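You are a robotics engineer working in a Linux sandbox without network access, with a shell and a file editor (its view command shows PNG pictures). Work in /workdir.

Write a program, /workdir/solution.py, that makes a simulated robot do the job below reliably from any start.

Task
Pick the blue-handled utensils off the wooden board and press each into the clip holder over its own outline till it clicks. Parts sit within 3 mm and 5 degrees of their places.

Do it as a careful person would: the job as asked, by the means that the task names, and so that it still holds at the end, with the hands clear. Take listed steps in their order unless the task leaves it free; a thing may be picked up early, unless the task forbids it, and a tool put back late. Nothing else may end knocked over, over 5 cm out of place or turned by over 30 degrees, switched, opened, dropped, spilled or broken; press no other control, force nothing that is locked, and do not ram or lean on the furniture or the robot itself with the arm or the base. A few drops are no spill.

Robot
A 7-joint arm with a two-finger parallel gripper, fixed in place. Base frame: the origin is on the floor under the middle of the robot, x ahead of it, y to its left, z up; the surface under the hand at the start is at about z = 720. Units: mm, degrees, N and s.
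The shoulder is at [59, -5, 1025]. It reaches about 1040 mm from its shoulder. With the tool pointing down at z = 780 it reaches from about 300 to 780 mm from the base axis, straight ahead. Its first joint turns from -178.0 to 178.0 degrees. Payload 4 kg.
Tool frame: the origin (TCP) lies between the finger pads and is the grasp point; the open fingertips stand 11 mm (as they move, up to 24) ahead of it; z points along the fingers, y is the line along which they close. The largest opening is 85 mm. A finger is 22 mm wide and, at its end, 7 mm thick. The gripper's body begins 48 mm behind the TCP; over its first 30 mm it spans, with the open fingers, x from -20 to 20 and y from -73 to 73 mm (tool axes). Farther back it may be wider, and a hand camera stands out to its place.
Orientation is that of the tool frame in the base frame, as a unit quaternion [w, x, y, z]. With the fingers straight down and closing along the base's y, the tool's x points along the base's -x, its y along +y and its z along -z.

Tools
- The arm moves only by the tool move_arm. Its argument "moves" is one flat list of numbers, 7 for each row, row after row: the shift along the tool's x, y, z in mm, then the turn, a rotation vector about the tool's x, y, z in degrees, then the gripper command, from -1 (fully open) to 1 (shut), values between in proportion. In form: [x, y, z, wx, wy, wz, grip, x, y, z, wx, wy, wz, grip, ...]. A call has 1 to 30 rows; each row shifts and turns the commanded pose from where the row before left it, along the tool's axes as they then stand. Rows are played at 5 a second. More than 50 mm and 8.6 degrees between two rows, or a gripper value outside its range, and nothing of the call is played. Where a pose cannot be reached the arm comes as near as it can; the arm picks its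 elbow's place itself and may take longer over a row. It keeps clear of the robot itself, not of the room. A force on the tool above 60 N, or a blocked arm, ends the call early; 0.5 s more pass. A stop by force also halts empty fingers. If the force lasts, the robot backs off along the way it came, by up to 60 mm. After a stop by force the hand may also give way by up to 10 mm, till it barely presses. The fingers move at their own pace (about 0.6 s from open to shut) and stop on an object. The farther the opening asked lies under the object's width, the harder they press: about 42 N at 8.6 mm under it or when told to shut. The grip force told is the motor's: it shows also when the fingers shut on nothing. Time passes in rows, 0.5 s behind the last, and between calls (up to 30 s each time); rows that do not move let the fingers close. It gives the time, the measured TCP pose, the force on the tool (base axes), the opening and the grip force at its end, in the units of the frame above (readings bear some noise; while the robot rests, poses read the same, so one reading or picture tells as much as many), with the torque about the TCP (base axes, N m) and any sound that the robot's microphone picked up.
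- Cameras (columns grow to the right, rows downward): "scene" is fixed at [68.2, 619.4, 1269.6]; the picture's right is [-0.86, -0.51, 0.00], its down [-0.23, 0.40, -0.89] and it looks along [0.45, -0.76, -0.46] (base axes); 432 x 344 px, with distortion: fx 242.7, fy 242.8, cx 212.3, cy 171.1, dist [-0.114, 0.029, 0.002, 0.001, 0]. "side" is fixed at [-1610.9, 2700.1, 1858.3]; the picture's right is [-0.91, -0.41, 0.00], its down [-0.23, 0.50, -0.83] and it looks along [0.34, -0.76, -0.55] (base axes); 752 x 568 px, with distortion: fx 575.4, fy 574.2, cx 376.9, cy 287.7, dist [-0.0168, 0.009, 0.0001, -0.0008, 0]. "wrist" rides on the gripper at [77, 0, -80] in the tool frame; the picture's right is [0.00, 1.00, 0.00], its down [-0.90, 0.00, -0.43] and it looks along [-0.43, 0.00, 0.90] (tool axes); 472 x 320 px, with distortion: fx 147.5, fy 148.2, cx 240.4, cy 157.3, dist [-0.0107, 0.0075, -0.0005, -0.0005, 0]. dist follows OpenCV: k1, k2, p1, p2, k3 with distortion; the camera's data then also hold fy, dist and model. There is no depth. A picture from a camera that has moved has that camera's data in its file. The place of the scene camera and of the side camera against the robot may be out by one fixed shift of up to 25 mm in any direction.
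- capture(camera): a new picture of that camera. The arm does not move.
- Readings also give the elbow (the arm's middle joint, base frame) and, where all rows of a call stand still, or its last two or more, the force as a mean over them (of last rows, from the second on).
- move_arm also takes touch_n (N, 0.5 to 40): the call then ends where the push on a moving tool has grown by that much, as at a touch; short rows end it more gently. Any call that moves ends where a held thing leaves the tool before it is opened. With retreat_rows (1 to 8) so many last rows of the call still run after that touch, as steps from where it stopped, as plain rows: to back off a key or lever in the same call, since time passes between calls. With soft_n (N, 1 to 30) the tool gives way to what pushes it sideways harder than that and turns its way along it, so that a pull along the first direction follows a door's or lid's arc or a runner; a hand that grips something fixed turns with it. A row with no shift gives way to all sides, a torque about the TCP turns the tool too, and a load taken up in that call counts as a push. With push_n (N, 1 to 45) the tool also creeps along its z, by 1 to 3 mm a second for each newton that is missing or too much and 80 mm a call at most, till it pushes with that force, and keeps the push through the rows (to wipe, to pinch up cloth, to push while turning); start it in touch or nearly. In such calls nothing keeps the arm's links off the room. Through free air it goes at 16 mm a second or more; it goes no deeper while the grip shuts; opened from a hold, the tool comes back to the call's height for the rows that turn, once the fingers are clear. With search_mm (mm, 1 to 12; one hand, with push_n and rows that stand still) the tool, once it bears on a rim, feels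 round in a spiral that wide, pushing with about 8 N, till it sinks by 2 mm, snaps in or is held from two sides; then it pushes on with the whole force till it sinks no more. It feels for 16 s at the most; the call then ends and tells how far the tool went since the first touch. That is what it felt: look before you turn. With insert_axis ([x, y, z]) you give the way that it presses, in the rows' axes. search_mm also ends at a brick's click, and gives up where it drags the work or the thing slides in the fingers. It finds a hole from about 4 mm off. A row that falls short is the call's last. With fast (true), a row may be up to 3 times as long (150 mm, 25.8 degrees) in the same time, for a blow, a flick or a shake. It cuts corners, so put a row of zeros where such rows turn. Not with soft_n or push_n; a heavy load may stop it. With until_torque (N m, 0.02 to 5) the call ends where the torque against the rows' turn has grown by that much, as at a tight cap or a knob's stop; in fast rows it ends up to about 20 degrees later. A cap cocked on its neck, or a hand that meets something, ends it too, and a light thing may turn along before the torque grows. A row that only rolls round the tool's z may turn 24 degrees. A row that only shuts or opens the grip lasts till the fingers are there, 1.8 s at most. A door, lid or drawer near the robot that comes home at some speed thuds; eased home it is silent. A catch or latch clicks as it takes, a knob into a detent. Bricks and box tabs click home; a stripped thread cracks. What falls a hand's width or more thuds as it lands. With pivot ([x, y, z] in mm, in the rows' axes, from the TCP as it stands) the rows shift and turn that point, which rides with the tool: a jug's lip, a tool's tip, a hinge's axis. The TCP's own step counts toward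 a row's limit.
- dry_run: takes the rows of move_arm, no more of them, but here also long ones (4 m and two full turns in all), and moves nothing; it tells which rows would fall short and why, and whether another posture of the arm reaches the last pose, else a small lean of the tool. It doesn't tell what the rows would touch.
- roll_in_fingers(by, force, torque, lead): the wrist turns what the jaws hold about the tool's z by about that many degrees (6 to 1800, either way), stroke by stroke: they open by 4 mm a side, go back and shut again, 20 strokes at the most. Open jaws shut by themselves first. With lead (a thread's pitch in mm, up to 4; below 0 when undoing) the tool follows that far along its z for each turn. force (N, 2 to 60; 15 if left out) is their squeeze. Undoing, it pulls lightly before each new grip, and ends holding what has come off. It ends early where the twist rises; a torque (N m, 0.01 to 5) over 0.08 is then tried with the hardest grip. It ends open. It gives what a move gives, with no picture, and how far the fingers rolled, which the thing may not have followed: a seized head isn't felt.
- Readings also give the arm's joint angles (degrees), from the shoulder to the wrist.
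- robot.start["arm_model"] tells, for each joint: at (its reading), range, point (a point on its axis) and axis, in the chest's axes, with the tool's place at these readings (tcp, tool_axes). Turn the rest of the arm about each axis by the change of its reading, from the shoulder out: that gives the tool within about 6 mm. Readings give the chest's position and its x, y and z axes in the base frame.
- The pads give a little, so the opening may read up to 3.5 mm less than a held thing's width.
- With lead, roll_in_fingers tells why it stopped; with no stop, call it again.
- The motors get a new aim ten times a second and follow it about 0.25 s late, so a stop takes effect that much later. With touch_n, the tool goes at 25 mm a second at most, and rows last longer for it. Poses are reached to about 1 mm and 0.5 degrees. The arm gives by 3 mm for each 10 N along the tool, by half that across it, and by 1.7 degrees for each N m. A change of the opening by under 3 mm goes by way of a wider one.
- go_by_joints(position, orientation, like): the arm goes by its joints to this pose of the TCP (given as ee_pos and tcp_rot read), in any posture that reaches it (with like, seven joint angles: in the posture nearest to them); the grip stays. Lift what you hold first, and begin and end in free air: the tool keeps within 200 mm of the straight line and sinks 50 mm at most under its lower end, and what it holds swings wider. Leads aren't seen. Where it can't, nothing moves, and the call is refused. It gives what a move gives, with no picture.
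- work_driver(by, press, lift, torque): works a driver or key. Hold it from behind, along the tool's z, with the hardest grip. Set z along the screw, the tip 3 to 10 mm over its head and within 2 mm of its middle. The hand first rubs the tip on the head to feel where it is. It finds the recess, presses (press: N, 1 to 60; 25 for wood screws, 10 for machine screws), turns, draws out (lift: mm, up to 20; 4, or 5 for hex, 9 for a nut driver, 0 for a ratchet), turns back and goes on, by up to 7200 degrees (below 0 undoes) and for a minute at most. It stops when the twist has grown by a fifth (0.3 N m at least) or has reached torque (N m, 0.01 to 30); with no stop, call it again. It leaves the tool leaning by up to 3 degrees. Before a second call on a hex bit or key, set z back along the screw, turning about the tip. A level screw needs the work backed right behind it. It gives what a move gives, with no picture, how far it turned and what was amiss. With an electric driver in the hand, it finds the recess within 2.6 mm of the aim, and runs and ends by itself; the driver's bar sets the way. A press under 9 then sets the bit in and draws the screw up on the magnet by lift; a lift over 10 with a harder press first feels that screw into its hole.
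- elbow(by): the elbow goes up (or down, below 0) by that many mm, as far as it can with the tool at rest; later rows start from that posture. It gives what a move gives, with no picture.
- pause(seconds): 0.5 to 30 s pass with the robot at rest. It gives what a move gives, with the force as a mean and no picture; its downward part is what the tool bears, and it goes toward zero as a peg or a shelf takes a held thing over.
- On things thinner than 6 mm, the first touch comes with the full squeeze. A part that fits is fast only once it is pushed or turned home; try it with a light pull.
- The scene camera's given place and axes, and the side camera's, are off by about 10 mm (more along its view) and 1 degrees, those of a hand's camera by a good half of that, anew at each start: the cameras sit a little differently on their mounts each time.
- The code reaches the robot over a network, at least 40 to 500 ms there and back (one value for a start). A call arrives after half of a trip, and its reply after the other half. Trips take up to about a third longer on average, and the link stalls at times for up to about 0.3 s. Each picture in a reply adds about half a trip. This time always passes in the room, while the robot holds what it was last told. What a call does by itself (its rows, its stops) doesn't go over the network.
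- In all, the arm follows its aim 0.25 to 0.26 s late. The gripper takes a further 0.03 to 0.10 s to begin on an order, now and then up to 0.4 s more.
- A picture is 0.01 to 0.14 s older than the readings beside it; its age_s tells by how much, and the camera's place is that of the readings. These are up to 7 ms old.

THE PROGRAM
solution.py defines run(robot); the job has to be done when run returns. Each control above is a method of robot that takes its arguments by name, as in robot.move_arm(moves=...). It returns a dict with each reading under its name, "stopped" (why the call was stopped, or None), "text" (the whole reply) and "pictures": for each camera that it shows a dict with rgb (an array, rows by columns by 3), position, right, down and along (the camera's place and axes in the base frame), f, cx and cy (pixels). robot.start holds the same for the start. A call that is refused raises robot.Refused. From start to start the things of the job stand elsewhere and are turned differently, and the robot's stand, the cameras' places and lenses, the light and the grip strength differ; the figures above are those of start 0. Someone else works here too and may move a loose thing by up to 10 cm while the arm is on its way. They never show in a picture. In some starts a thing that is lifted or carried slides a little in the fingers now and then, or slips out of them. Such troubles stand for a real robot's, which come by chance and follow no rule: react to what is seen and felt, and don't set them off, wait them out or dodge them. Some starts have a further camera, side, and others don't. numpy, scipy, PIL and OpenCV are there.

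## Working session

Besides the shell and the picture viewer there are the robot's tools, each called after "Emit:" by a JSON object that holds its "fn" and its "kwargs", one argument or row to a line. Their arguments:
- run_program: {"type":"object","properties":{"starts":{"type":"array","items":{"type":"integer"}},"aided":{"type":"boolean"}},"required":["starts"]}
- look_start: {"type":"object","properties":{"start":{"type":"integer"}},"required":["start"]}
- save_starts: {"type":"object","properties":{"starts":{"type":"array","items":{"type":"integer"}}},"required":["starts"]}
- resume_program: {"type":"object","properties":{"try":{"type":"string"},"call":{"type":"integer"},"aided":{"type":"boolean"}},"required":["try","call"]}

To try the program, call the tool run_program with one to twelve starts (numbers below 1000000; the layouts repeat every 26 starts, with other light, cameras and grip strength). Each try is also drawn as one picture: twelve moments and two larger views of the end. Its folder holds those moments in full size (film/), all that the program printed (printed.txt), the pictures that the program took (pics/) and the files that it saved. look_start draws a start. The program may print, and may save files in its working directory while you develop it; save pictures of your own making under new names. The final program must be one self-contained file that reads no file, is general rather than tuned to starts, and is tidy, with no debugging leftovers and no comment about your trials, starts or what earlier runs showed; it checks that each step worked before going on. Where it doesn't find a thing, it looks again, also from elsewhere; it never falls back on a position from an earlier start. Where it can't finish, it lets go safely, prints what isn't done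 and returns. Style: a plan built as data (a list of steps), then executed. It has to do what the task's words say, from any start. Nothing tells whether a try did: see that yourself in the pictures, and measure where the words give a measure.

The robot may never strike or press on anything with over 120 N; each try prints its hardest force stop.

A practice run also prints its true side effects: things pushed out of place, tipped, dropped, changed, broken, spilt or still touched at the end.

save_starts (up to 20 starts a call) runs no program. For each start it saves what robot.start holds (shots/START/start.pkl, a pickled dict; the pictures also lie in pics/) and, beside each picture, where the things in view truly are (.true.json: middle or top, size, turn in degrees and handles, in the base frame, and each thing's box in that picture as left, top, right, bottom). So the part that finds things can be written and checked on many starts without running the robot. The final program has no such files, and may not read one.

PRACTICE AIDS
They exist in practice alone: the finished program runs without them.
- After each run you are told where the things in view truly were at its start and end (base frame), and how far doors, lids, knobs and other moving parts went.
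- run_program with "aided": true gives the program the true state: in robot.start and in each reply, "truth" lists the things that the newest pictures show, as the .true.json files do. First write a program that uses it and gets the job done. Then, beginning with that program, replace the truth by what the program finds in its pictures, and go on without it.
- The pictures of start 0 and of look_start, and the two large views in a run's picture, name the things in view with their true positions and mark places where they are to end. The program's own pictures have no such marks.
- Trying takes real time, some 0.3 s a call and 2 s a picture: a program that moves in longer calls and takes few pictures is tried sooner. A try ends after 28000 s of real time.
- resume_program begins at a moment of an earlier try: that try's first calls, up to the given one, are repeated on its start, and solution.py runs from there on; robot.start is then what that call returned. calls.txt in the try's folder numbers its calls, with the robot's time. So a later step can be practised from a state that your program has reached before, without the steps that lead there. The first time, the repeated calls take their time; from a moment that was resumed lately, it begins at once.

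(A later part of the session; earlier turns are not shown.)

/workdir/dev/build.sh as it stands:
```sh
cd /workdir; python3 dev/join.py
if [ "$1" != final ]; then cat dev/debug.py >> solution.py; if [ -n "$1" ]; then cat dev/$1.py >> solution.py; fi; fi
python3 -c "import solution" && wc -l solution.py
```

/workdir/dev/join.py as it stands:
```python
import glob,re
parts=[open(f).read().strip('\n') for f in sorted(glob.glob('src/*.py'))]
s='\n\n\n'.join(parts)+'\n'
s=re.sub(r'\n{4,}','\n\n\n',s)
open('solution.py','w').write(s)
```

```bash
cd /workdir; cat src/e_view* src/f_holder* src/g_utensil*
```

```text
# ---------------------------------------------------------------- pictures

def sample(image, pixels, order=1):
    if image.ndim == 3:
        return np.stack([sample(image[..., channel], pixels, order) for channel in range(3)], -1)
    return map_coordinates(image, [pixels[..., 1], pixels[..., 0]], order=order, mode="nearest")


class View:
    """One picture with its camera; mount corrects the camera's given place, screens hide parts of it."""

    def __init__(self, picture, mount=None, screens=()):
        self.given = shift(*picture["position"])
        axes = np.transpose([picture["right"], picture["down"], picture["along"]])
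        self.given[:3, :3] = Rotation.from_matrix(axes).as_matrix()
        self.mount = np.eye(4) if mount is None else mount
        self.focal = np.array([picture["f"], picture.get("fy", picture["f"])])
        self.centre = np.array([picture["cx"], picture["cy"]])
        self.dist = np.array(picture.get("dist", np.zeros(5)), float)
        self.rgb = gaussian_filter(np.asarray(picture["rgb"], np.float32), (0.6, 0.6, 0))
        brightest = self.rgb.max(-1)
        greys = self.rgb[(np.ptp(self.rgb, axis=-1) < 0.2 * brightest) & (brightest > 50) & (brightest < 245)]
        if len(greys):
            self.rgb /= np.median(greys / greys.mean(1, keepdims=True), axis=0)
        self.tones = np.log(self.rgb + 8)
        self.size = np.array(self.rgb.shape[1::-1])
        self.hidden = self.cover(screens, 3)

    @property
    def pose(self):
        return self.given @ self.mount

    def project(self, points, mount=None):
        pose = self.pose if mount is None else self.given @ mount
        local = (points - pose[:3, 3]) @ pose[:3, :3]
        x, y = np.moveaxis(np.clip(local[..., :2] / np.maximum(local[..., 2:], 1), -2.2, 2.2), -1, 0)
        k1, k2, p1, p2, k3 = self.dist
        r2 = x * x + y * y
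        radial = 1 + r2 * (k1 + r2 * (k2 + r2 * k3))
        return self.centre + self.focal * np.stack([x * radial + 2 * p1 * x * y + p2 * (r2 + 2 * x * x),
                                                    y * radial + 2 * p2 * x * y + p1 * (r2 + 2 * y * y)], -1)

    def cover(self, bodies, margin):
        """Mask of the pixels that these convex bodies cover, with a margin."""
        mask = np.zeros(self.rgb.shape[:2], np.uint8)
        for points in bodies:
            cv2.fillConvexPoly(mask, cv2.convexHull(np.int32(np.round(self.project(points)))), 1)
        return cv2.dilate(mask, np.ones((2 * margin + 1,) * 2, np.uint8))

    def look_up(self, image, pixels):
        columns, rows = np.moveaxis(np.int32(np.round(np.clip(pixels, 0, self.size - 1))), -1, 0)
        return image[rows, columns]

    def shows(self, pixels):
        return ((pixels > 2) & (pixels < self.size - 3)).all(-1) & (self.look_up(self.hidden, pixels) == 0)

    def edges(self, image, pixels, normals, reach):
        """The image's steepest fall along each normal: its place, its steepness and both sides' colours."""
        offsets = np.arange(-reach - 0.5, reach + 0.6, 0.5)
        profile = sample(image, pixels[:, None] + offsets[:, None] * normals[:, None], order=3)
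        fall = -np.gradient(profile, 0.5, axis=1)
        rows, best = np.arange(len(pixels)), fall[:, 1:-1].argmax(1) + 1
        before, peak, after = fall[rows, best - 1], fall[rows, best], fall[rows, best + 1]
        fine = np.clip(0.25 * (after - before) / np.maximum(2 * peak - before - after, 1e-6), -0.5, 0.5)
        found = pixels + (offsets[best] + fine)[:, None] * normals
        peak = np.where(self.shows(found) & (peak >= before) & (peak >= after), peak, 0)
        return found, peak, sample(self.rgb, found - 2.5 * normals), sample(self.rgb, found + 2.5 * normals)


def is_blue(rgb):
    return rgb[..., 2] - rgb[..., :2].max(-1) > 0.27 * rgb[..., 2] + 5


def is_wood(rgb):
    red, green, blue = np.moveaxis(rgb, -1, 0)
    return (blue < 0.8 * red - 4) & (green > 0.62 * red) & (green < 0.94 * red)


def rim(points, flat, spacing):
    """Evenly spaced points round the convex hull of the points' flat images, with the flat outward normals."""
    hull = cv2.convexHull(flat.astype(np.float32), returnPoints=False)[:, 0]
    hull = np.r_[hull, hull[0]]
    sides = np.diff(flat[hull], axis=0)
    run = np.r_[0, np.cumsum(np.linalg.norm(sides, axis=1))]
    stations = np.arange(spacing / 2, run[-1], spacing)
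    normals = unit(sides[np.searchsorted(run, stations) - 1]) @ [[0, -1], [1, 0]]
    return np.transpose([np.interp(stations, run, values) for values in points[hull].T]), normals


def silhouette(view, pose, points, spacing=2.0):
    """Points of a convex body on its outline in a view, with their pixels and outward normals there."""
    points, normals = rim(points, view.project(place(pose, points)), spacing)
    return points, view.project(place(pose, points)), normals


def plan_view(views, frame, points, image_of):
    """Mean over the views of an image that is made from each, at the points; NaN where none shows them."""
    total, seen = np.zeros(points.shape[:-1]), np.zeros(points.shape[:-1])
    for view in views:
        pixels = view.project(place(frame, points))
        shown = view.shows(pixels)
        total += shown * sample(np.float32(image_of(view)), pixels)
        seen += shown
    return np.where(seen > 0, total / np.maximum(seen, 1), np.nan)


# ---------------------------------------------------------------- finding the holder

def spot_holder(view, middle, reach, angles=range(0, 360, 4)):
    """Rough pose of the holder and a score: a plate on wood, with blue outlines on one half."""
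    cell, size = 8.0, 61
    axis = np.arange(-reach, reach, cell)
    points = grid(axis + middle[0], axis + middle[1], PLATE_HEIGHT)
    pixels = view.project(points)
    rgb, shown = sample(view.rgb, pixels), view.shows(pixels)
    wood, blue = (np.float32(test(rgb) & shown) for test in (is_wood, is_blue))
    offsets = (np.arange(size) - size // 2) * cell
    best_score, best_pose = -1.0, None
    for angle in angles:
        x, y, _ = np.moveaxis(place(turn(z=-angle), grid(offsets, offsets)), -1, 0)
        plate = (np.abs(x) < PLATE[0]) & (np.abs(y) < PLATE[1])
        around = ~plate & (x > -PLATE[0]) & (x < PLATE[0] + 50) & (np.abs(y) < PLATE[1] + 50)
        outlines = plate & (x > 10) & (x < 100)
        pockets = plate & (x < -10)

        def share(mask, zone):
            return cv2.filter2D(mask, -1, np.float32(zone / zone.sum()), borderType=cv2.BORDER_CONSTANT)

        blue_share = share(blue, outlines)
        score = (share(wood, around) - 2 * share(wood, plate)
                 + np.minimum(blue_share - share(blue, pockets) / 2, 0.2)) * np.minimum(blue_share * 10, 1)
        row, column = np.unravel_index(score.argmax(), score.shape)
        if score[row, column] > best_score:
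            best_score, best_pose = score[row, column], shift(*points[row, column]) @ turn(z=angle)
    return best_pose, best_score


def plate_edges(view, holder, reach):
    """Points on the plate's rim, with the places and normals of the edges that the view shows there."""
    corners = box((-PLATE[0], PLATE[0]), PLATE[1], 0)
    points, outward = rim(corners, corners[:, :2], 6.0)
    outward = np.c_[outward, np.zeros(len(points))]
    pixels = view.project(place(holder, points))
    along = view.project(place(holder, points + np.cross([0, 0, 1], outward))) - pixels
    normals = unit(along) @ [[0, 1], [-1, 0]]
    found, steepness, inside, outside = view.edges(view.rgb[..., 2], pixels, normals, reach)
    side_hidden = ((place(inverse(holder), view.pose[:3, 3]) - points) * outward).sum(1) < 10
    good = (side_hidden & (steepness > 5) & view.shows(pixels) & is_wood(outside) & ~is_wood(inside)
            & (inside.sum(1) > outside.sum(1)))
    return points[good], found[good], normals[good]


def fit_holder(views, holder, mount, again=False):
    """Fit the holder's pose and the camera's mount to the plate's edges; again: its height and the mount stay."""
    def unpack(values):
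        return holder @ shift(*values[:3]) @ turn(z=values[3]), mount @ nudge(values[4:])

    stiffness = np.r_[0.002, 0.002, 0.01, 0.002, [0.03] * 3, [0.3] * 3]
    if again:
        stiffness[2] = stiffness[4:] = 1000
    values = np.zeros(10)
    for reach in (40, 24, 12, 6, 3, 2):
        pose, fitted_mount = unpack(values)
        for view in views:
            view.mount = fitted_mount
        edges = [plate_edges(view, pose, reach) for view in views]

        def misses(values):
            pose, fitted_mount = unpack(values)
            return np.concatenate([((view.project(place(pose, points), fitted_mount) - found) * normals).sum(1)
                                   for view, (points, found, normals) in zip(views, edges)])

        values = least_squares(lambda v: np.r_[misses(v), v * stiffness], values,
                               loss="soft_l1", f_scale=0.3, x_scale="jac").x
    pose, fitted_mount = unpack(values)
    for view in views:
        view.mount = fitted_mount
    fitting = np.concatenate([points for points, _, _ in edges])[np.abs(misses(values)) < 0.8]
    if min((np.abs(fitting[:, axis]) > PLATE[axis] - 0.1).sum() for axis in (0, 1)) < 12 * len(views):
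        raise Trouble("the holder's plate does not show clearly")
    return pose, fitted_mount


def refit_holder(views, holder, mount):
    """The holder's pose after it may have slid on the board; the first view is from high above."""
    try:
        return fit_holder(views, holder, mount, again=True)[0]
    except Trouble:
        rough, _ = spot_holder(views[0], holder[:2, 3], 400, heading(holder) + np.arange(-40, 41, 4))
        return fit_holder(views, moved_to(rough, [*rough[:2, 3], holder[2, 3]]), mount, again=True)[0]


def read_outlines(views, holder):
    """The slot of each kind of utensil, from the shapes that are printed on the plate."""
    xs, ys = np.arange(62.0, 182), np.arange(-27.0, 28)
    costs = np.zeros((len(HEADS), len(SLOTS)))
    for column, (x, y, _) in enumerate(SLOTS):
        blue = np.nan_to_num(plan_view(views, holder @ shift(x, y), grid(xs, ys), lambda view: is_blue(view.rgb))) > 0.4
        width = (np.abs(ys) * blue).max(1)
        for row, (kind, head) in enumerate(HEADS.items()):
            outline = rim(head, head[:, :2], 0.5)[0]
            outline = outline[outline[:, 1] > 0]
            outline = outline[np.argsort(outline[:, 0])]
            expected = np.interp(xs, outline[:, 0], outline[:, 1], left=3.5, right=0)
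            costs[row, column] = np.abs(width - expected).mean()
    rows, columns = linear_sum_assignment(costs)
    if costs[rows, columns].mean() > 4:
        raise Trouble("the outlines on the holder do not show clearly")
    return {kind: shift(*SLOTS[column]) for kind, column in zip(HEADS, columns)}


def find_board(views, holder):
    """Pose of the middle of the board's top face, and its half sizes."""
    cell = 1.5
    xs, ys = np.arange(-400, 400, cell), np.arange(-700, 700, cell)
    frame = holder @ shift(z=-PLATE_THICKNESS)
    points = grid(xs, ys)
    wood = np.nan_to_num(plan_view(views, frame, points, lambda view: is_wood(view.rgb))) > 0.6
    wood = cv2.morphologyEx(np.uint8(wood), cv2.MORPH_OPEN, np.ones((7, 7), np.uint8)) > 0
    plate = (np.abs(points[..., :2]) < PLATE + 5).all(-1)
    _, labels = cv2.connectedComponents(np.uint8(wood | plate))
    wood &= labels == labels[plate][0]
    if wood.sum() * cell ** 2 < 4 * PLATE.prod():
        raise Trouble("the board does not show clearly")
    spots = points[wood]
    angle = (cv2.minAreaRect(np.float32(spots[:, :2]))[2] + 45) % 90 - 45
    spots = place(turn(z=-angle), spots)
    limits = []
    for values in spots[:, :2].T:
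        counts, bins = np.histogram(values, np.arange(values.min() - cell / 2, values.max() + cell, cell))
        wide = np.flatnonzero(counts * cell > 60)
        limits.append((bins[wide[0]], bins[wide[-1] + 1]))
    return frame @ turn(z=angle) @ shift(*np.mean(limits, axis=1)), np.ptp(limits, axis=1) / 2


def find_walls(views, board, half):
    """Poses at the foot of the dark walls that end the counter beside the board; x points into the wall."""
    walls = []
    for side in (-1, 1):
        frame = board @ turn(z=90 * side) @ shift(half[1], 0, -BOARD_THICKNESS)
        xs = np.arange(5.0, 180)
        light = plan_view(views, frame, grid(xs, np.arange(-half[0], half[0], 5)), lambda view: view.rgb.mean(-1))
        profile = np.ma.median(np.ma.masked_invalid(light), axis=1).filled(np.nan)
        known = np.isfinite(profile)
        profile = np.log(np.interp(xs, xs[known], profile[known]) + 5) if known.any() else np.zeros(len(xs))
        falls = [np.median(profile[max(0, i - 25):i]) - np.median(profile[i:i + 60]) for i in range(15, 120)]
        index = 15 + int(np.argmax(falls))
        if max(falls) > 0.3:
            near = np.arange(max(3, index - 25), index + 25)
            walls.append(frame @ shift(xs[near[np.argmax(profile[near - 3] - profile[near + 3])]]))
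    return walls


def find_clutter(views, board, half, holder, utensils):
    """Points of the board that show no wood, apart from the holder and the utensils."""
    points = grid(*(np.arange(-size + 10, size - 10, 5) for size in half))
    covered = ~(plan_view(views, board, points, lambda view: is_wood(view.rgb)) > 0.5)
    points = place(board, points[cv2.erode(np.uint8(covered), np.ones((2, 2), np.uint8)) > 0])
    points = points[(np.abs(place(inverse(holder), points)[:, :2]) > PLATE + 10).any(1)]
    for pose in utensils:
        x, y, _ = place(inverse(pose), points).T
        points = points[(x < -70) | (x > 190) | (np.abs(y) > 40)]
    return points


# ---------------------------------------------------------------- finding the utensils

def spot_handles(views, area, half, handle_colour):
    """Rough poses of the handles in an area: bars of the handles' colour and size."""
    cell, size = 3.0, 45
    xs, ys = (np.arange(-reach, reach, cell) for reach in half)
    offsets = (np.arange(size) - size // 2) * cell
    angles, heights = np.arange(0, 180, 6), (1, 14, 27, 42)
    kernels = []
    for angle in angles:
        x, y, _ = np.moveaxis(np.abs(place(turn(z=-angle), grid(offsets, offsets))), -1, 0)
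        inside = (x < HANDLE[0] - 2) & (y < HANDLE[1] - 2)
        around = (x < HANDLE[0] + 14) & (y < HANDLE[1] + 14) & ((x > HANDLE[0] + 4) | (y > HANDLE[1] + 4))
        kernels.append(np.float32(inside / inside.sum() - around / around.sum()))
    scores = []
    for height in heights:
        blue = np.float32(np.nan_to_num(plan_view(views, area, grid(xs, ys, height), handle_colour), nan=0.35))
        scores.append([cv2.filter2D(blue, -1, kernel, borderType=cv2.BORDER_CONSTANT) for kernel in kernels])
    scores = np.array(scores)
    best, poses = scores.max((0, 1)), []
    while best.max() > 0.5:
        row, column = np.unravel_index(best.argmax(), best.shape)
        level, angle = np.unravel_index(scores[:, :, row, column].argmax(), scores.shape[:2])
        pose = shift(xs[row], ys[column], heights[level] - 4) @ turn(z=angles[angle])
        best[(np.abs(place(inverse(pose), grid(xs, ys))[..., :2]) < HANDLE[:2] * (1.6, 1.7)).all(-1)] = 0
        poses.append(area @ pose)
    return poses


class Fit(NamedTuple):
    pose: np.ndarray
    share: float        # of the visible outline that the pictures bear out
    shortfall: float    # px by which the blue is slimmer than expected


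def fit_handle(views, pose, slack, reaches=(8, 5, 3, 2)):
    """Fit a handle's pose to its blue outline; slack tells how far each of the six values may be off."""
    values, slack = np.zeros(7), np.r_[slack, 0.2]
    pose, roll = unrolled(pose), turn(x=roll_of(pose))
    body = place(roll, HANDLE_POINTS)
    body[:, 0] -= GREY_RIM * np.sign(body[:, 0]) * (body[:, 2] < 0)
    for reach in reaches:
        edges, visible = [], 0
        for view in views:
            points, pixels, normals = silhouette(view, pose @ nudge(values[:6]), body)
            found, steepness, inside, outside = view.edges(view.tones @ (-0.5, -0.5, 1), pixels, normals, reach)
            good = (steepness > 0.05) & is_blue(inside) & ~is_blue(outside)
            edges.append((view, points[good], found[good], normals[good]))
            visible += view.shows(pixels).sum()

        def misses(values):
            fitted = pose @ nudge(values[:6])
            return np.concatenate([((view.project(place(fitted, points)) - found) * normals).sum(1)
                                   for view, points, found, normals in edges]) - BLUE_FRINGE - values[6]

        def costs(values):
            errors = misses(values) / 0.3
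            return np.r_[0.4 * errors / (1 + errors ** 2) ** 0.25, values / slack]

        values = least_squares(costs, values, x_scale=slack).x
    share = (np.abs(misses(values)) < 0.8).sum() / max(visible, 40)
    return Fit(pose @ nudge(values[:6]) @ roll, share, values[6])


def fit_roll(view, pose):
    """The pose of a handle that is held askew; its roll shows in the outline of its tail."""
    blue = gaussian_filter(np.float32(is_blue(view.rgb)), 0.8)

    def evidence(option):
        points, pixels, normals = silhouette(view, option, HANDLE_POINTS, 1.0)
        contrast = sample(blue, pixels - 1.5 * normals) - sample(blue, pixels + normals)
        return contrast[points[:, 0] < HANDLE_ROUNDING - HANDLE[0]].mean()

    return max((pose @ shift(x) @ turn(x=roll) for x in range(-8, 9) for roll in range(-55, 56, 5)), key=evidence)


def find_handles(views, area, half, handle_colour):
    """Poses of the loose handles, flat or on their side; which end bears the head is left open."""
    handles = []
    for rough in spot_handles(views, area, half, handle_colour):
        fits = [fit_handle(views, rough @ turn(x=roll), (20, 20, 10, 0.3, 6, 10)) for roll in (0, 90)]
        pose, share, _ = max(fits, key=lambda fit: fit.share - abs(fit.shortfall))
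        if share > 0.35 and all(np.linalg.norm(pose[:3, 3] - other[:3, 3]) > 15 for other in handles):
            handles.append(pose)
    return handles


def outline_evidence(views, pose, body):
    """How well the pictures show this body's outline, with a plain ground beyond it."""
    total, count = 0.0, 5.0
    for view in views:
        _, pixels, normals = silhouette(view, pose, body)
        shown = view.shows(pixels)
        tones = sample(view.tones, pixels[shown, None] + np.arange(-2, 8)[:, None] * normals[shown, None])
        tones -= 0.7 * tones.mean(-1, keepdims=True)
        contrast = np.minimum(np.linalg.norm(tones[:, 2:] - tones[:, :-2], axis=-1) / 0.15, 1)
        weight = (view.focal[0] / np.linalg.norm(place(pose, body[0]) - view.pose[:3, 3])) ** 2
        total += weight * (contrast[:, :2].max(1) - 0.5 * contrast[:, 5:].mean(1)).sum()
        count += weight * shown.sum()
    return total / count


def read_head(views, handle, kind):
    """The evidence for this kind of head on a handle, and the utensil's pose that goes with it."""
    readings = []
    for pose in (handle, handle @ turn(z=180)):
        rolls = roll_of(pose) + np.array((0, 180) if HEADS[kind][:, 2].mean() < -1 else (0,))
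        tries = [unrolled(pose) @ turn(y=pitch, z=yaw) @ turn(x=roll)
                 for pitch, yaw, roll in product((-3, 0, 3), (-1.5, 0, 1.5), rolls)]
        readings.append((max(outline_evidence(views, one, HEADS[kind])
                             + 0.3 * outline_evidence(views, one, NECKS[kind]) for one in tries), pose))
    return max(readings, key=lambda reading: reading[0])
```

```bash
cd /workdir; cat src/h_site*
```

```text
# ---------------------------------------------------------------- what is known of the workplace

def bounds(pose, points):
    """The box round some points, as a pose and half sizes."""
    return pose @ shift(*(points.min(0) + points.max(0)) / 2), np.ptp(points, axis=0) / 2


def clear_of(points, boxes, margin):
    return not any((np.abs((points - pose[:3, 3]) @ pose[:3, :3]) < half + margin).all(1).any() for pose, half in boxes)


@dataclass
class Site:
    holder: np.ndarray = None
    slots: dict = field(default_factory=dict)       # kind: pose of the seated utensil, holder frame
    board: np.ndarray = None
    board_half: np.ndarray = None
    walls: list = field(default_factory=list)
    clutter: np.ndarray = None                      # points of the board that other things cover
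    loose: dict = field(default_factory=dict)       # kind: pose where it was last seen
    seated: set = field(default_factory=set)

    @property
    def travel_height(self):
        return self.holder[2, 3] + TRAVEL_HEIGHT

    def seat(self, kind):
        return self.holder @ self.slots[kind]

    def unseated(self):
        return [kind for kind in self.slots if kind not in self.seated]

    def likely_pose(self, kind, seen):
        """A handle looks the same upside down, so take the way up that it had before, or else the right one."""
        roll = ON_ITS_SIDE if on_its_side(seen) else 180 * overturned(self.loose.get(kind, np.eye(4)))
        return unrolled(seen) @ turn(x=roll)

    def loose_blue(self, view):
        """How surely each pixel shows a loose handle, and neither a seated one nor a printed outline."""
        printed = [place(self.holder, place(slot, body) * (1, 1, 0))
                   for kind, slot in self.slots.items() for body in bodies(kind)]
        clips = [place(self.seat(kind), part) for kind in self.slots for part in CLIP]
        seated = [place(self.seat(kind), HANDLE_POINTS) for kind in self.seated]
        doubtful = view.cover(printed, 2) > view.cover(clips, 0)
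        return is_blue(view.rgb) * (1 - 0.6 * doubtful) * (1 - view.cover(seated, 2))

    def obstacles(self, without=None):
        """Boxes round all that the hand must keep off; counter and board first."""
        x, y = self.board_half
        boxes = [bounds(self.board, box((-2000, 2000), 2000, 100) - (0, 0, 100 + BOARD_THICKNESS)),
                 bounds(self.board, box((-x, x), y, 50) - (0, 0, 50)),
                 bounds(self.holder, box((-PLATE[0], PLATE[0]), PLATE[1], 50) - (0, 0, 50))]
        boxes += [bounds(wall, box((0, 2000), 2000, 2000)) for wall in self.walls]
        boxes += [bounds(self.seat(kind), part) for kind in self.slots for part in CLIP]
        poses = {**self.loose, **{kind: self.seat(kind) for kind in self.seated}}
        return boxes + [bounds(pose, body) for kind, pose in poses.items() if kind != without
                        for body in bodies(kind)]

    def covering(self, kind):
        """The other loose utensils that lie over this one's place in the holder."""
        room = [bounds(self.seat(kind), box((-70, length(kind)), 42, 60))]
        return [other for other, pose in self.loose.items() if other != kind
                and not clear_of(place(pose, grid(np.arange(-HANDLE[0], length(other), 5), 0)[:, 0]), room, 0)]

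    def must_wait(self, kind):
        """Turning a utensil over takes room, so the others go first."""
        upside_down = [other for other, pose in self.loose.items() if overturned(pose)]
        return kind in upside_down and len(upside_down) < len(self.loose)

    def in_the_open(self, pose):
        """Whether the elbow has room here to go wherever a leaning hand sends it."""
        return all(place(inverse(wall), pose[:3, 3])[0] < -450 for wall in self.walls)

    def bare_under(self, points):
        """Whether those of the points that hang low have nothing but the board under them."""
        low = points[points[:, 2] < self.board[2, 3] + 45]
        return ((np.abs(place(inverse(self.board), low)[:, :2]) < self.board_half).all()
                and (cdist(low[:, :2], self.clutter[:, :2]) > 8).all())


# ---------------------------------------------------------------- planning the hand's poses

def leans(most):
    """Pairs of roll and pitch, the smallest lean first."""
    angles = np.arange(-most, most + 1, 4)
    return sorted((pair for pair in product(angles, repeat=2) if np.hypot(*pair) <= most),
                  key=lambda pair: np.hypot(1.3 * pair[0], pair[1]))


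def plan_close_look(site, arm, utensil):
    """Two poses side by side over a utensil, with the camera on the side of its head."""
    hand, boxes = hand_points(FULL_OPENING), site.obstacles()
    for (roll, pitch), height in product(leans(44), (125, 155)):
        poses = [levelled(utensil) @ turn(roll, pitch) @ shift(25, side, height) @ FINGERS_DOWN for side in (-45, 45)]
        if all(clear_of(place(pose, hand), boxes, 20) and arm.reaches(raised(pose, site.travel_height))
               for pose in poses):
            return sorted(poses, key=lambda pose: np.linalg.norm(pose[:3, 3] - arm.aim[:3, 3]))
    raise Trouble("there is no place to look at it from")


def best_grasp(site, utensil):
    """Roll, pitch and place along the handle of the grasp from which a utensil is best brought upright."""
    if overturned(utensil) and site.in_the_open(utensil):
        return 0, -44, -32
    return (24 * np.sign(roll_of(utensil)), 0, 16) if on_its_side(utensil) else (0, 0, 0)


def grasp_pose(utensil, roll, pitch, along, facing=0):
    """The hand's pose with the fingertips on the handle's axis."""
    return levelled(utensil @ shift(along)) @ turn(roll, pitch) @ turn(z=facing) @ shift(z=FINGERTIP) @ FINGERS_DOWN


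def plan_grasp(site, arm, kind):
    """Pose and opening for gripping the handle: as deep and as near to the best grasp as the room allows."""
    utensil = site.loose[kind]
    boxes = site.obstacles(without=kind) + [bounds(utensil, HEADS[kind])]
    best_roll, best_pitch, best_along = best_grasp(site, utensil)
    weight = 2 if best_along else 1

    def cost(option):
        (roll, pitch), along, facing = option
        return (weight * (np.hypot(1.3 * (roll - best_roll), pitch - best_pitch) + abs(along - best_along) / 4)
                + facing / 4)

    def fits(pose, opening):
        return clear_of(place(pose, hand_points(opening)), boxes, 0.8)

    fingers = sorted((3 * (7 - depth) + 36 - opening + abs(aside), depth, opening, aside)
                     for depth in range(-3, 8) for opening, aside in ((36, 0), (29, 0), (29, -3), (29, 3)))
    choice, least = None, np.inf
    for option in sorted(product(leans(44), (0, 16, -16, 32, -32), (0, 180)), key=cost):
        if cost(option) >= least:
            break
        base = grasp_pose(utensil, *option[0], *option[1:])
        if not any(fits(base @ shift(0, aside, -3), 29) for aside in (-3, 3)):
            continue
        if not (arm.reaches(base) and arm.reaches(raised(base @ shift(z=-HOVER), site.travel_height))):
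            continue
        for extra, depth, opening, aside in fingers:
            if cost(option) + extra < least and all(fits(base @ shift(0, aside, depth - back), opening)
                                                    for back in (0, HOVER)):
                choice, least = (base @ shift(0, aside, min(depth + 2.5, 7)), opening), cost(option) + extra
    if choice is None:
        raise Trouble("there is no room for the fingers at its handle")
    return choice


def free_places(site, kind, near):
    """Poses on the board where a utensil has room, first those that lie and face like the given one."""
    others = site.obstacles(without=kind)[2:]
    footprint = grid(np.arange(-70, length(kind) + 25, 10), np.arange(-45, 46, 10)).reshape(-1, 3)
    xs, ys = (np.arange(-half, half, 20) for half in site.board_half)
    options = [site.board @ shift(x, y) @ facing for facing in [turn(z=angle) for angle in range(0, 360, 45)]
               for x, y in product(xs, ys)]
    options.sort(key=lambda pose: np.linalg.norm(pose[:2, 3] - near[:2, 3])
                 + 3 * abs(wrap(heading(pose) - heading(near))))
    for pose in options:
        points = place(pose, footprint)
        if site.bare_under(points) and all(clear_of(points + (0, 0, z), others, 5) for z in (5, 20, 35, 50)):
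            yield pose


def plan_set_down(site, arm, kind, held):
    """A pose of the hand that lays the held utensil on a free place, as near to upright as it can, or None.

    One that is upside down stays so; where there is room, it is laid ready to be taken up and turned over.
    """
    others = site.obstacles(without=kind)[2:]
    lean = np.degrees(np.arctan2(held[2, 1], -held[2, 2]))      # of the hand, were the utensil upright
    flipped = abs(lean) > 135
    rolls = [180] if flipped else [np.clip(lean, -most, most) - lean for most in (55, 40, 0)]
    for roll in rolls:
        for spot in free_places(site, kind, moved_to(site.holder @ turn(z=90 * flipped), arm.aim[:3, 3])):
            if flipped and not site.in_the_open(spot):
                continue
            pose = spot @ shift(z=HANDLE[2] + 5)
            next_grasp = grasp_pose(pose, *best_grasp(site, pose @ turn(x=180 * flipped)))
            hands = pose @ turn(y=-3) @ turn(x=roll) @ inverse(held), next_grasp
            points = np.vstack([place(hand, hand_points(36)) for hand in hands])
            if (clear_of(points, others, 3) and site.bare_under(points)
                    and all(arm.reaches(hand) and arm.reaches(raised(hand, site.travel_height)) for hand in hands)):
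                return hands[0]
    return None


def plan_turn_over(site, arm, kind, held):
    """Two lists of poses that turn an upside-down utensil end over end, and how it then lies; or None.

    The first swings it till its tip is just over the board, past the vertical. The second draws the tip along
    the board and lowers the hand, so that the handle turns between the pads till the utensil lies right way up.
    """
    body, others = np.vstack(bodies(kind)), site.obstacles(without=kind)[2:]
    pivot = shift(place(inverse(held), (0, 0, FINGERTIP - 6))[0])
    lever, bend = length(kind) - pivot[0, 3], np.degrees(np.arccos(held[2, 0]))
    if bend > 60 or pivot[0, 3] > -10:
        return None
    steep, flat, drag = 70, 8, 30

    def hand_at(dip, x, clearance, swivel=0.0):
        pose = turn(y=dip) @ inverse(pivot)
        return (shift(x, 0, clearance - place(pose, body)[:, 2].min()) @ turn(y=swivel) @ pose) @ inverse(held)

    def foot(dip, part):
        return length(kind) - lever * np.cos(np.radians(dip)) + drag * (0.5 - part)

    swing = [hand_at(dip, foot(steep, 0), np.interp(dip, (steep, 100, 130), (15, 30, 75)))
             for dip in np.linspace(90 + bend, steep, 5)]
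    lowering = [hand_at(dip, foot(dip, part), 0, (90 + bend - flat) * part)
                for dip, part in np.linspace((steep, 0), (flat, 1), 9)]
    for spot in filter(site.in_the_open, free_places(site, kind, arm.aim @ held @ turn(z=180))):
        swept = [place(spot @ hand, hand_points(36)) for hand in swing + lowering]
        swept += [place(spot @ hand @ held, body) for hand in swing]
        if clear_of(np.vstack(swept), others, 8) and all(arm.reaches(spot @ hand) for hand in swing[::-1] + lowering):
            return spot @ np.array(swing), spot @ np.array(lowering), spot @ shift(-drag / 2, 0, HANDLE[2])
    return None
```

```bash
cd /workdir; cat src/i_job*
```

```text
# ---------------------------------------------------------------- the job

HOLDER_VIEWS = [shift(10, 0, 280),
                shift(-40, -20, 130) @ turn(z=60) @ turn(y=15),
                shift(-30, 40, 120) @ turn(x=-28),
                shift(-30, -40, 120) @ turn(x=25),
                shift(-40, 20, 130) @ turn(z=-60) @ turn(y=15),
                shift(0, 0, 115)]


class Sweep(NamedTuple):
    """A way to look over the board."""
    lanes: tuple        # two pairs of x and the hand's pitch
    stops: int          # pictures in each lane
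    inset: float        # from the board's ends
    height: float
    margin: float       # of counter round the board that is searched too


SWEEPS = [Sweep(((-150, 0), (0, -20)), 4, 110, 180, 190), Sweep(((-230, 0), (-40, -12)), 5, 45, 160, 260)]


def squared(held, rolls=(0, 90, 180, 270)):
    """How the pads turn a handle: into the middle between them, with two of its sides flat on them."""
    along = unit(held[:3, 0] * (1, 0, 1))
    pose = shift(*held[:3, 3] * (1, 0, 1))
    pose[:3, :3] = np.transpose([along, (0, 1, 0), np.cross(along, (0, 1, 0))])
    return min((pose @ turn(x=roll) for roll in rolls), key=lambda option: np.linalg.norm(difference(held, option)[3:]))


def as_gripped(utensil, hand, width):
    """The utensil's pose in the tool frame; the width that the fingers find tells whether it is on its side."""
    if width < HANDLE[1] + HANDLE[2]:
        return squared(inverse(hand) @ unrolled(utensil) @ turn(x=ON_ITS_SIDE))
    if on_its_side(utensil) and abs(hand[2, 1]) < 0.15:
        utensil = unrolled(utensil)
    return inverse(hand) @ utensil


class Job:
    def __init__(self, robot):
        self.robot = robot
        self.arm = Arm(robot)
        self.site = Site()
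        self.mount = np.eye(4)      # correction of the wrist camera's given place
        self.sweeps = cycle(SWEEPS)
        self.surveyed = False
        self.checked = False        # nothing has been touched since the clips were last looked at
        self.setbacks = 0           # failures since the hand was last known to be free
        self.kind = None            # what is in the hand,
        self.held = None            # its pose in the tool frame
        self.origin = None          # and the hand's pose when it was taken up

    # ---- looking and moving

    def look(self):
        screens = [place(self.arm.pose, part) for part in hand_parts(self.arm.width)[:5]]
        return View(self.robot.capture(camera="wrist")["pictures"]["wrist"], self.mount, screens)

    def look_from(self, pose):
        self.arm.move(pose, rest=2)
        return self.look()

    def look_round(self, poses):
        """Pictures from these poses, with the fingers open and out of the way."""
        self.travel(poses[0])
        self.arm.grip(FULL_OPENING)
        return [self.look()] + [self.look_from(pose) for pose in poses[1:]]

    def inland(self, pose):
        """A pose near this one, leaning to neither side, where the hand can turn with a utensil in it."""
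        room = self.site.board_half - (0, 170)
        point = np.clip(place(inverse(self.site.board), pose[:3, 3])[:2], -room, (-30, room[1]))
        return moved_to(unrolled(pose) @ FINGERS_DOWN, [*place(self.site.board, [*point, 0])[:2], pose[2, 3]])

    def travel(self, goal):
        """Go up, over and down to a pose; large turns are made away from the board's ends."""
        arm = self.arm
        first, last = (raised(pose, self.site.travel_height) for pose in (arm.aim, goal))
        angle, way = arm.turn_needed(goal, self.site.board[:3, 3]), []
        if abs(angle) > 25:
            start, end = self.inland(first), self.inland(last)
            lean = difference(start, turn(z=-angle) @ end)[3:]
            for part in np.linspace(0, 1, int(abs(angle) / 32) + 2):
                way.append(arm.within_reach(moved_to(turn(z=angle * part) @ start @ turn(*lean * part),
                                                     start[:3, 3] + part * (end[:3, 3] - start[:3, 3]))))
        arm.move(first, *way, last, goal, rest=2)

    def untwist(self):
        """Bring a twisted arm into its upright posture, high over the holder."""
        arm = self.arm
        if arm.twisted():
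            above = self.holder_views(self.site.holder)[0]
            try:
                self.travel(above)
            except Trouble:
                arm.try_move(raised(arm.aim, above[2, 3]))
            arm.swing_to(above)

    # ---- getting to know the workplace

    def sight_holder(self):
        """Rough pose of the holder, from where the hand is, from the scene camera or from a look round."""
        def views():
            yield self.look()
            yield View(self.robot.capture(camera="scene")["pictures"]["scene"])
            for azimuth in (0, -40, 40):
                self.arm.swing_to(turn(z=azimuth) @ shift(450, 0, PLATE_HEIGHT + 280) @ FINGERS_DOWN)
                yield self.look()

        for view in views():
            holder, score = spot_holder(view, (0, 0), 1000)
            if score > 0.45:
                return holder
        raise Trouble("the holder is not in sight")

    def holder_views(self, holder):
        return [self.arm.within_reach(holder @ pose @ FINGERS_DOWN) for pose in HOLDER_VIEWS]

    def find_holder(self):
        site, arm = self.site, self.arm
        holder = self.sight_holder()
        arm.swing_to(self.holder_views(holder)[0])
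        holder, score = spot_holder(self.look_from(arm.aim), holder[:2, 3], 400)
        if score < 0.45:
            raise Trouble("the holder is not where it seemed to be")
        poses = self.holder_views(holder)
        arm.swing_to(poses[0])
        views = [self.look_from(pose) for pose in poses]
        site.holder, self.mount = fit_holder(views, holder, self.mount)
        site.slots = read_outlines(views[-1:], site.holder)
        site.board, site.board_half = find_board(views, site.holder)

    def survey(self):
        """Look over the board and note where each utensil that isn't seated lies."""
        site, arm = self.site, self.arm
        sweep = next(self.sweeps)
        ys = np.linspace(-1, 1, sweep.stops) * (site.board_half[1] - sweep.inset)
        poses = [arm.within_reach(site.board @ shift(x, y, sweep.height) @ turn(y=pitch) @ FINGERS_DOWN)
                 for (x, pitch), row in zip(sweep.lanes, (ys[::-1], ys)) for y in row]
        views = self.look_round([pose for pose in poses
                                 if clear_of(place(pose, hand_points(FULL_OPENING)), site.obstacles(), 15)])
        site.board, site.board_half = find_board(views, site.holder)
        site.walls = find_walls(views, site.board, site.board_half)
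        handles = find_handles(views, site.board, site.board_half + sweep.margin, site.loose_blue)
        kinds = site.unseated()
        readings = [[read_head(views, handle, kind) for handle in handles] for kind in kinds]
        evidence = np.array([[reading[0] for reading in row] for row in readings]).reshape(len(kinds), len(handles))
        site.loose = {kinds[row]: site.likely_pose(kinds[row], readings[row][column][1])
                      for row, column in zip(*linear_sum_assignment(-evidence))}
        site.clutter = find_clutter(views, site.board, site.board_half, site.holder, site.loose.values())
        self.surveyed = True

    def inspect(self, kind):
        """Look closely where the utensil was last seen; True if it lies there as it was thought to."""
        site = self.site
        expected = site.loose[kind]
        views = self.look_round(plan_close_look(site, self.arm, expected))
        area = moved_to(site.board, [*expected[:2, 3], site.board[2, 3]])
        handles = find_handles(views, area, (180, 180), site.loose_blue)
        for handle in sorted(handles, key=lambda pose: np.linalg.norm(pose[:3, 3] - expected[:3, 3])):
            readings = {other: read_head(views, handle, other) for other in site.unseated()}
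            seen = max(readings, key=lambda other: readings[other][0])
            evidence, pose = readings[seen]
            there = np.linalg.norm(pose[:2, 3] - expected[:2, 3]) < 25
            if seen == kind and evidence > 0.3:
                site.loose[kind] = site.likely_pose(kind, pose)
                return there and abs(wrap(heading(pose) - heading(expected))) < 25
            if there and evidence > 0.6 and seen in site.loose:
                site.loose[seen], site.loose[kind] = pose, site.loose[seen]
                return False
        raise Trouble("it is not where it was last seen")

    # ---- handling one utensil

    def grips_handle(self):
        return 14 < self.arm.width < 28

    def check_hold(self):
        """Measure how the utensil lies in the fingers."""
        if not self.grips_handle():
            raise Trouble("the handle is not between the fingers")
        tool, view = self.arm.pose, self.look()
        pose, share, _ = fit_handle([view], tool @ self.held, (15, 1, 3, 0.1, 8, 1), (20, 10, 5, 3, 2))
        if share < 0.4:
            raise Trouble("the handle does not show between the fingers")
        self.held = inverse(tool) @ pose
        across_corners, tail_in_sight = self.arm.width > 2 * HANDLE[1] + 0.6, abs(self.held[2, 0]) < 0.5
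        if across_corners and tail_in_sight:
            self.held = inverse(tool) @ fit_roll(view, tool @ squared(self.held, (0, 180)))
        if abs(self.held[2, 1]) < 0.2:
            self.held = squared(self.held)

    def reach_down(self, grasp):
        """Bring the fingers down round the handle; where one lands on something, try a little to either side."""
        arm = self.arm
        for aside in (0, 2.5, -2.5):
            if aside:
                back = difference(arm.pose, grasp)[2] + 4
                arm.move(arm.aim @ shift(z=-4), grasp @ shift(0, aside, -back), rest=2)
            if (arm.try_move(grasp @ shift(y=aside), touch_n=4, step=2 if aside else 4, rest=2)
                    or difference(arm.pose, grasp)[2] < 6):
                return
        raise Trouble("the fingers met something beside the handle")

    def pick(self, kind):
        site, arm = self.site, self.arm
        if kind not in site.loose:
            raise Trouble("it is not in sight")
        if not any(self.inspect(kind) for _ in range(4)):
            raise Trouble("it could not be made out")
        grasp, arm.opening = plan_grasp(site, arm, kind)
        self.travel(grasp @ shift(z=-HOVER))
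        arm.settle_at(grasp @ shift(z=-HOVER))
        now, share, _ = fit_handle([self.look()], site.loose[kind], (10, 10, 0.7, 0.1, 0.7, 10))
        if share < 0.5 or np.abs(difference(site.loose[kind], now)).max() > 5:
            raise Trouble("it has been moved")
        self.reach_down(grasp)
        arm.grip(0)
        if not self.grips_handle():
            arm.grip(36)
            raise Trouble("the fingers did not shut on the handle")
        self.kind, self.origin = kind, arm.pose
        self.held = as_gripped(site.loose[kind], arm.pose, arm.width)
        arm.move(shift(z=25) @ arm.aim, step=15, rest=2)
        self.check_hold()
        del site.loose[kind]

    def can_seat(self):
        """Whether the handle lies so in the fingers that the hand can take it into its clip."""
        home = self.site.seat(self.kind) @ inverse(self.held)
        shut_and_open = np.vstack([hand_points(2 * HANDLE[1]), hand_points(36)])
        return (abs(home[2, 1]) < 0.1 and lean_of(home) < 25
                and clear_of(place(home, shut_and_open), self.site.obstacles(), 2)
                and self.arm.reaches(raised(home, self.site.travel_height)))

    def let_go(self, opening=32):
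        arm = self.arm
        arm.grip(opening)
        self.kind = self.held = None
        arm.try_move(*(arm.aim @ shift(z=-back) for back in (4, 8, 12, 16, 20, HOVER)), step=15, rest=2)

    def lower_and_let_go(self):
        """Lower the utensil till it touches, let go, and note how it lies."""
        arm = self.arm
        arm.try_move(moved_to(arm.aim, [*arm.aim[:2, 3], self.site.board[2, 3]]), touch_n=3, step=3)
        arm.move(shift(z=1 + 2 * abs(arm.aim[2, 1])) @ arm.aim)
        lying = arm.pose @ self.held
        self.site.loose[self.kind] = levelled(lying) @ turn(x=180 * overturned(lying))
        self.let_go(max(arm.width, 2 * HANDLE[2]) + 5)

    def set_down(self):
        """Lay the held utensil on a free part of the board, or else back where it lay."""
        hand = plan_set_down(self.site, self.arm, self.kind, self.held)
        if hand is None:
            hand = self.origin
        self.travel(shift(z=20) @ hand)
        self.lower_and_let_go()

    def turn_over(self):
        """Lay an upside-down utensil right way up; False if this grasp or the room doesn't allow it."""
        arm = self.arm
        plan = plan_turn_over(self.site, arm, self.kind, self.held)
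        if plan is None:
            return False
        swing, lowering, lying = plan
        self.travel(swing[0])
        arm.move(*swing[1:], rest=2)
        arm.try_move(shift(z=-30) @ arm.aim, touch_n=2, step=2)
        offset = shift(z=arm.pose[2, 3] - lowering[0][2, 3])
        arm.try_move(*offset @ lowering[1:], touch_n=15)
        self.held = inverse(arm.pose) @ lying
        self.lower_and_let_go()
        return True

    def clicked(self):
        return self.arm.heard.rfind("snap") > self.arm.heard.rfind("pop")

    def press(self, home):
        """Press down in small steps, giving way sideways, till the clip has clicked and bears, or bears too much."""
        arm = self.arm
        arm.heard = ""
        if not arm.try_move(shift(z=7) @ home, touch_n=5, step=4, rest=3):
            return
        for _ in range(12):
            if arm.force[2] > (6 if self.clicked() else 18):
                return
            if arm.pose[2, 3] < home[2, 3] - 5 and not self.clicked():
                raise Trouble("its clip is not where it was")
            sideways = np.clip(arm.force[:2] / 5, -1, 1) * (np.abs(arm.force[:2]) > 1.5)
            arm.move(shift(*sideways, -2) @ arm.aim, rest=2)

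    def rock(self):
        """Roll the pressed handle a little either way, since the clip takes it only when it is upright."""
        pressed = self.arm.aim @ self.held
        for roll in (7, 14, 21, 0, -7, -14, -21):
            if not self.clicked():
                self.arm.try_move(pressed @ turn(x=roll) @ inverse(self.held), touch_n=15, rest=2)

    def press_in(self):
        """Line the handle up with its clip and press it in; False if it must be taken up anew first."""
        arm, seat = self.arm, self.site.seat(self.kind)
        silent = 0
        for _ in range(3):
            self.travel(shift(z=APPROACH) @ seat @ inverse(self.held))
            self.check_hold()
            if not self.can_seat():
                return False
            home = seat @ inverse(self.held)
            arm.settle_at(shift(z=APPROACH) @ home)
            self.press(home)
            if not self.clicked() and arm.pose[2, 3] < home[2, 3] + 2:
                self.rock()
                silent += 1
            if self.clicked():
                return True
            if silent == 2:         # it goes right down and doesn't click, so it is upside down
                self.held = self.held @ turn(x=180)
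                return False
        raise Trouble("it did not click")

    def sits_in_clip(self, views, kind):
        seat, top = self.site.seat(kind), grid(np.arange(-46, 47, 2), (-5, 0, 5), HANDLE[2])
        blue = np.nanmean(plan_view(views, seat, top, lambda view: is_blue(view.rgb)))
        seen = fit_handle(views, seat, (3, 5, 1, 0.1, 1, 8), (5, 3, 2)).pose
        return blue > 0.75 and abs(difference(seat, seen)[5]) < 3

    def stow(self, kind):
        """Pick up one utensil, set it right as need be, and click it into its clip."""
        if kind in self.site.seated:
            return
        self.checked = False
        self.untwist()
        if not self.surveyed:
            self.survey()
        for other in self.site.covering(kind):
            self.pick(other)
            self.set_down()
        for _ in range(6):
            if self.site.must_wait(kind):
                return
            self.pick(kind)
            if self.can_seat() and self.press_in():
                self.let_go()
                if not (self.clicked() and self.sits_in_clip([self.look()], kind)):
                    raise Trouble("it does not sit in its clip")
                self.site.seated.add(kind)
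                return
            if not (overturned(self.arm.pose @ self.held) and self.turn_over()):
                self.set_down()
        raise Trouble("it could not be taken up so that it fits its clip")

    # ---- ending

    def check_clips(self):
        """Look at all the clips once more."""
        site, arm = self.site, self.arm
        if self.checked:
            return
        views = self.look_round([arm.within_reach(site.holder @ shift(-50, y, 150) @ FINGERS_DOWN) for y in (-60, 60)])
        site.seated = {kind for kind in site.seated if self.sits_in_clip(views, kind)}
        self.checked, self.surveyed = True, False

    def withdraw(self):
        self.arm.move(raised(self.arm.aim, self.site.travel_height + 100), rest=2)

    def recover(self):
        """Lay down what is in the hand, lift the hand clear, and see whether the holder has shifted."""
        site, holding = self.site, self.kind and self.grips_handle()
        if holding and self.setbacks < 4:
            if self.setbacks > 1:
                self.untwist()
            self.set_down()
        elif holding:
            self.lower_and_let_go()
        elif self.kind or self.arm.opening < FULL_OPENING:
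            self.let_go()
        self.setbacks, self.surveyed = 0, False
        if site.board is not None:
            self.untwist()
            site.holder = refit_holder(self.look_round(self.holder_views(site.holder)), site.holder, self.mount)


# ---------------------------------------------------------------- the plan

@dataclass
class Step:
    name: str
    action: Callable
    arguments: tuple = ()
    tries: int = 3
    needed: bool = False        # nothing more can be done without it


ORDER = ["whisk", "basting brush", "portion scoop", "lemon reamer", "meat mallet"]      # inner clips first
ROUND = [*(Step(f"seat the {kind}", Job.stow, (kind,), tries=5) for kind in ORDER),
         Step("check the clips", Job.check_clips)]
PLAN = [Step("find the holder", Job.find_holder, needed=True), *ROUND * 3, Step("withdraw", Job.withdraw, tries=5)]


def carry_out(job, step):
    for _ in range(step.tries):
        try:
            if job.setbacks:
                job.recover()
            step.action(job, *step.arguments)
            return True
        except (Trouble, job.robot.Refused) as trouble:
            print(f"{step.name}: {trouble}")
            job.setbacks += 1
    return False


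def run(robot):
    job = Job(robot)
    for step in PLAN:
        if not carry_out(job, step) and step.needed:
            break
    missing = [kind for kind in ORDER if kind not in job.site.seated]
    print("Not seated: " + ", ".join(missing) if missing else "All five utensils sit in their clips.")
```

```bash
cd /workdir; sh dev/build.sh; cp -r src tmp/src_040
```

```text
1438 solution.py
```

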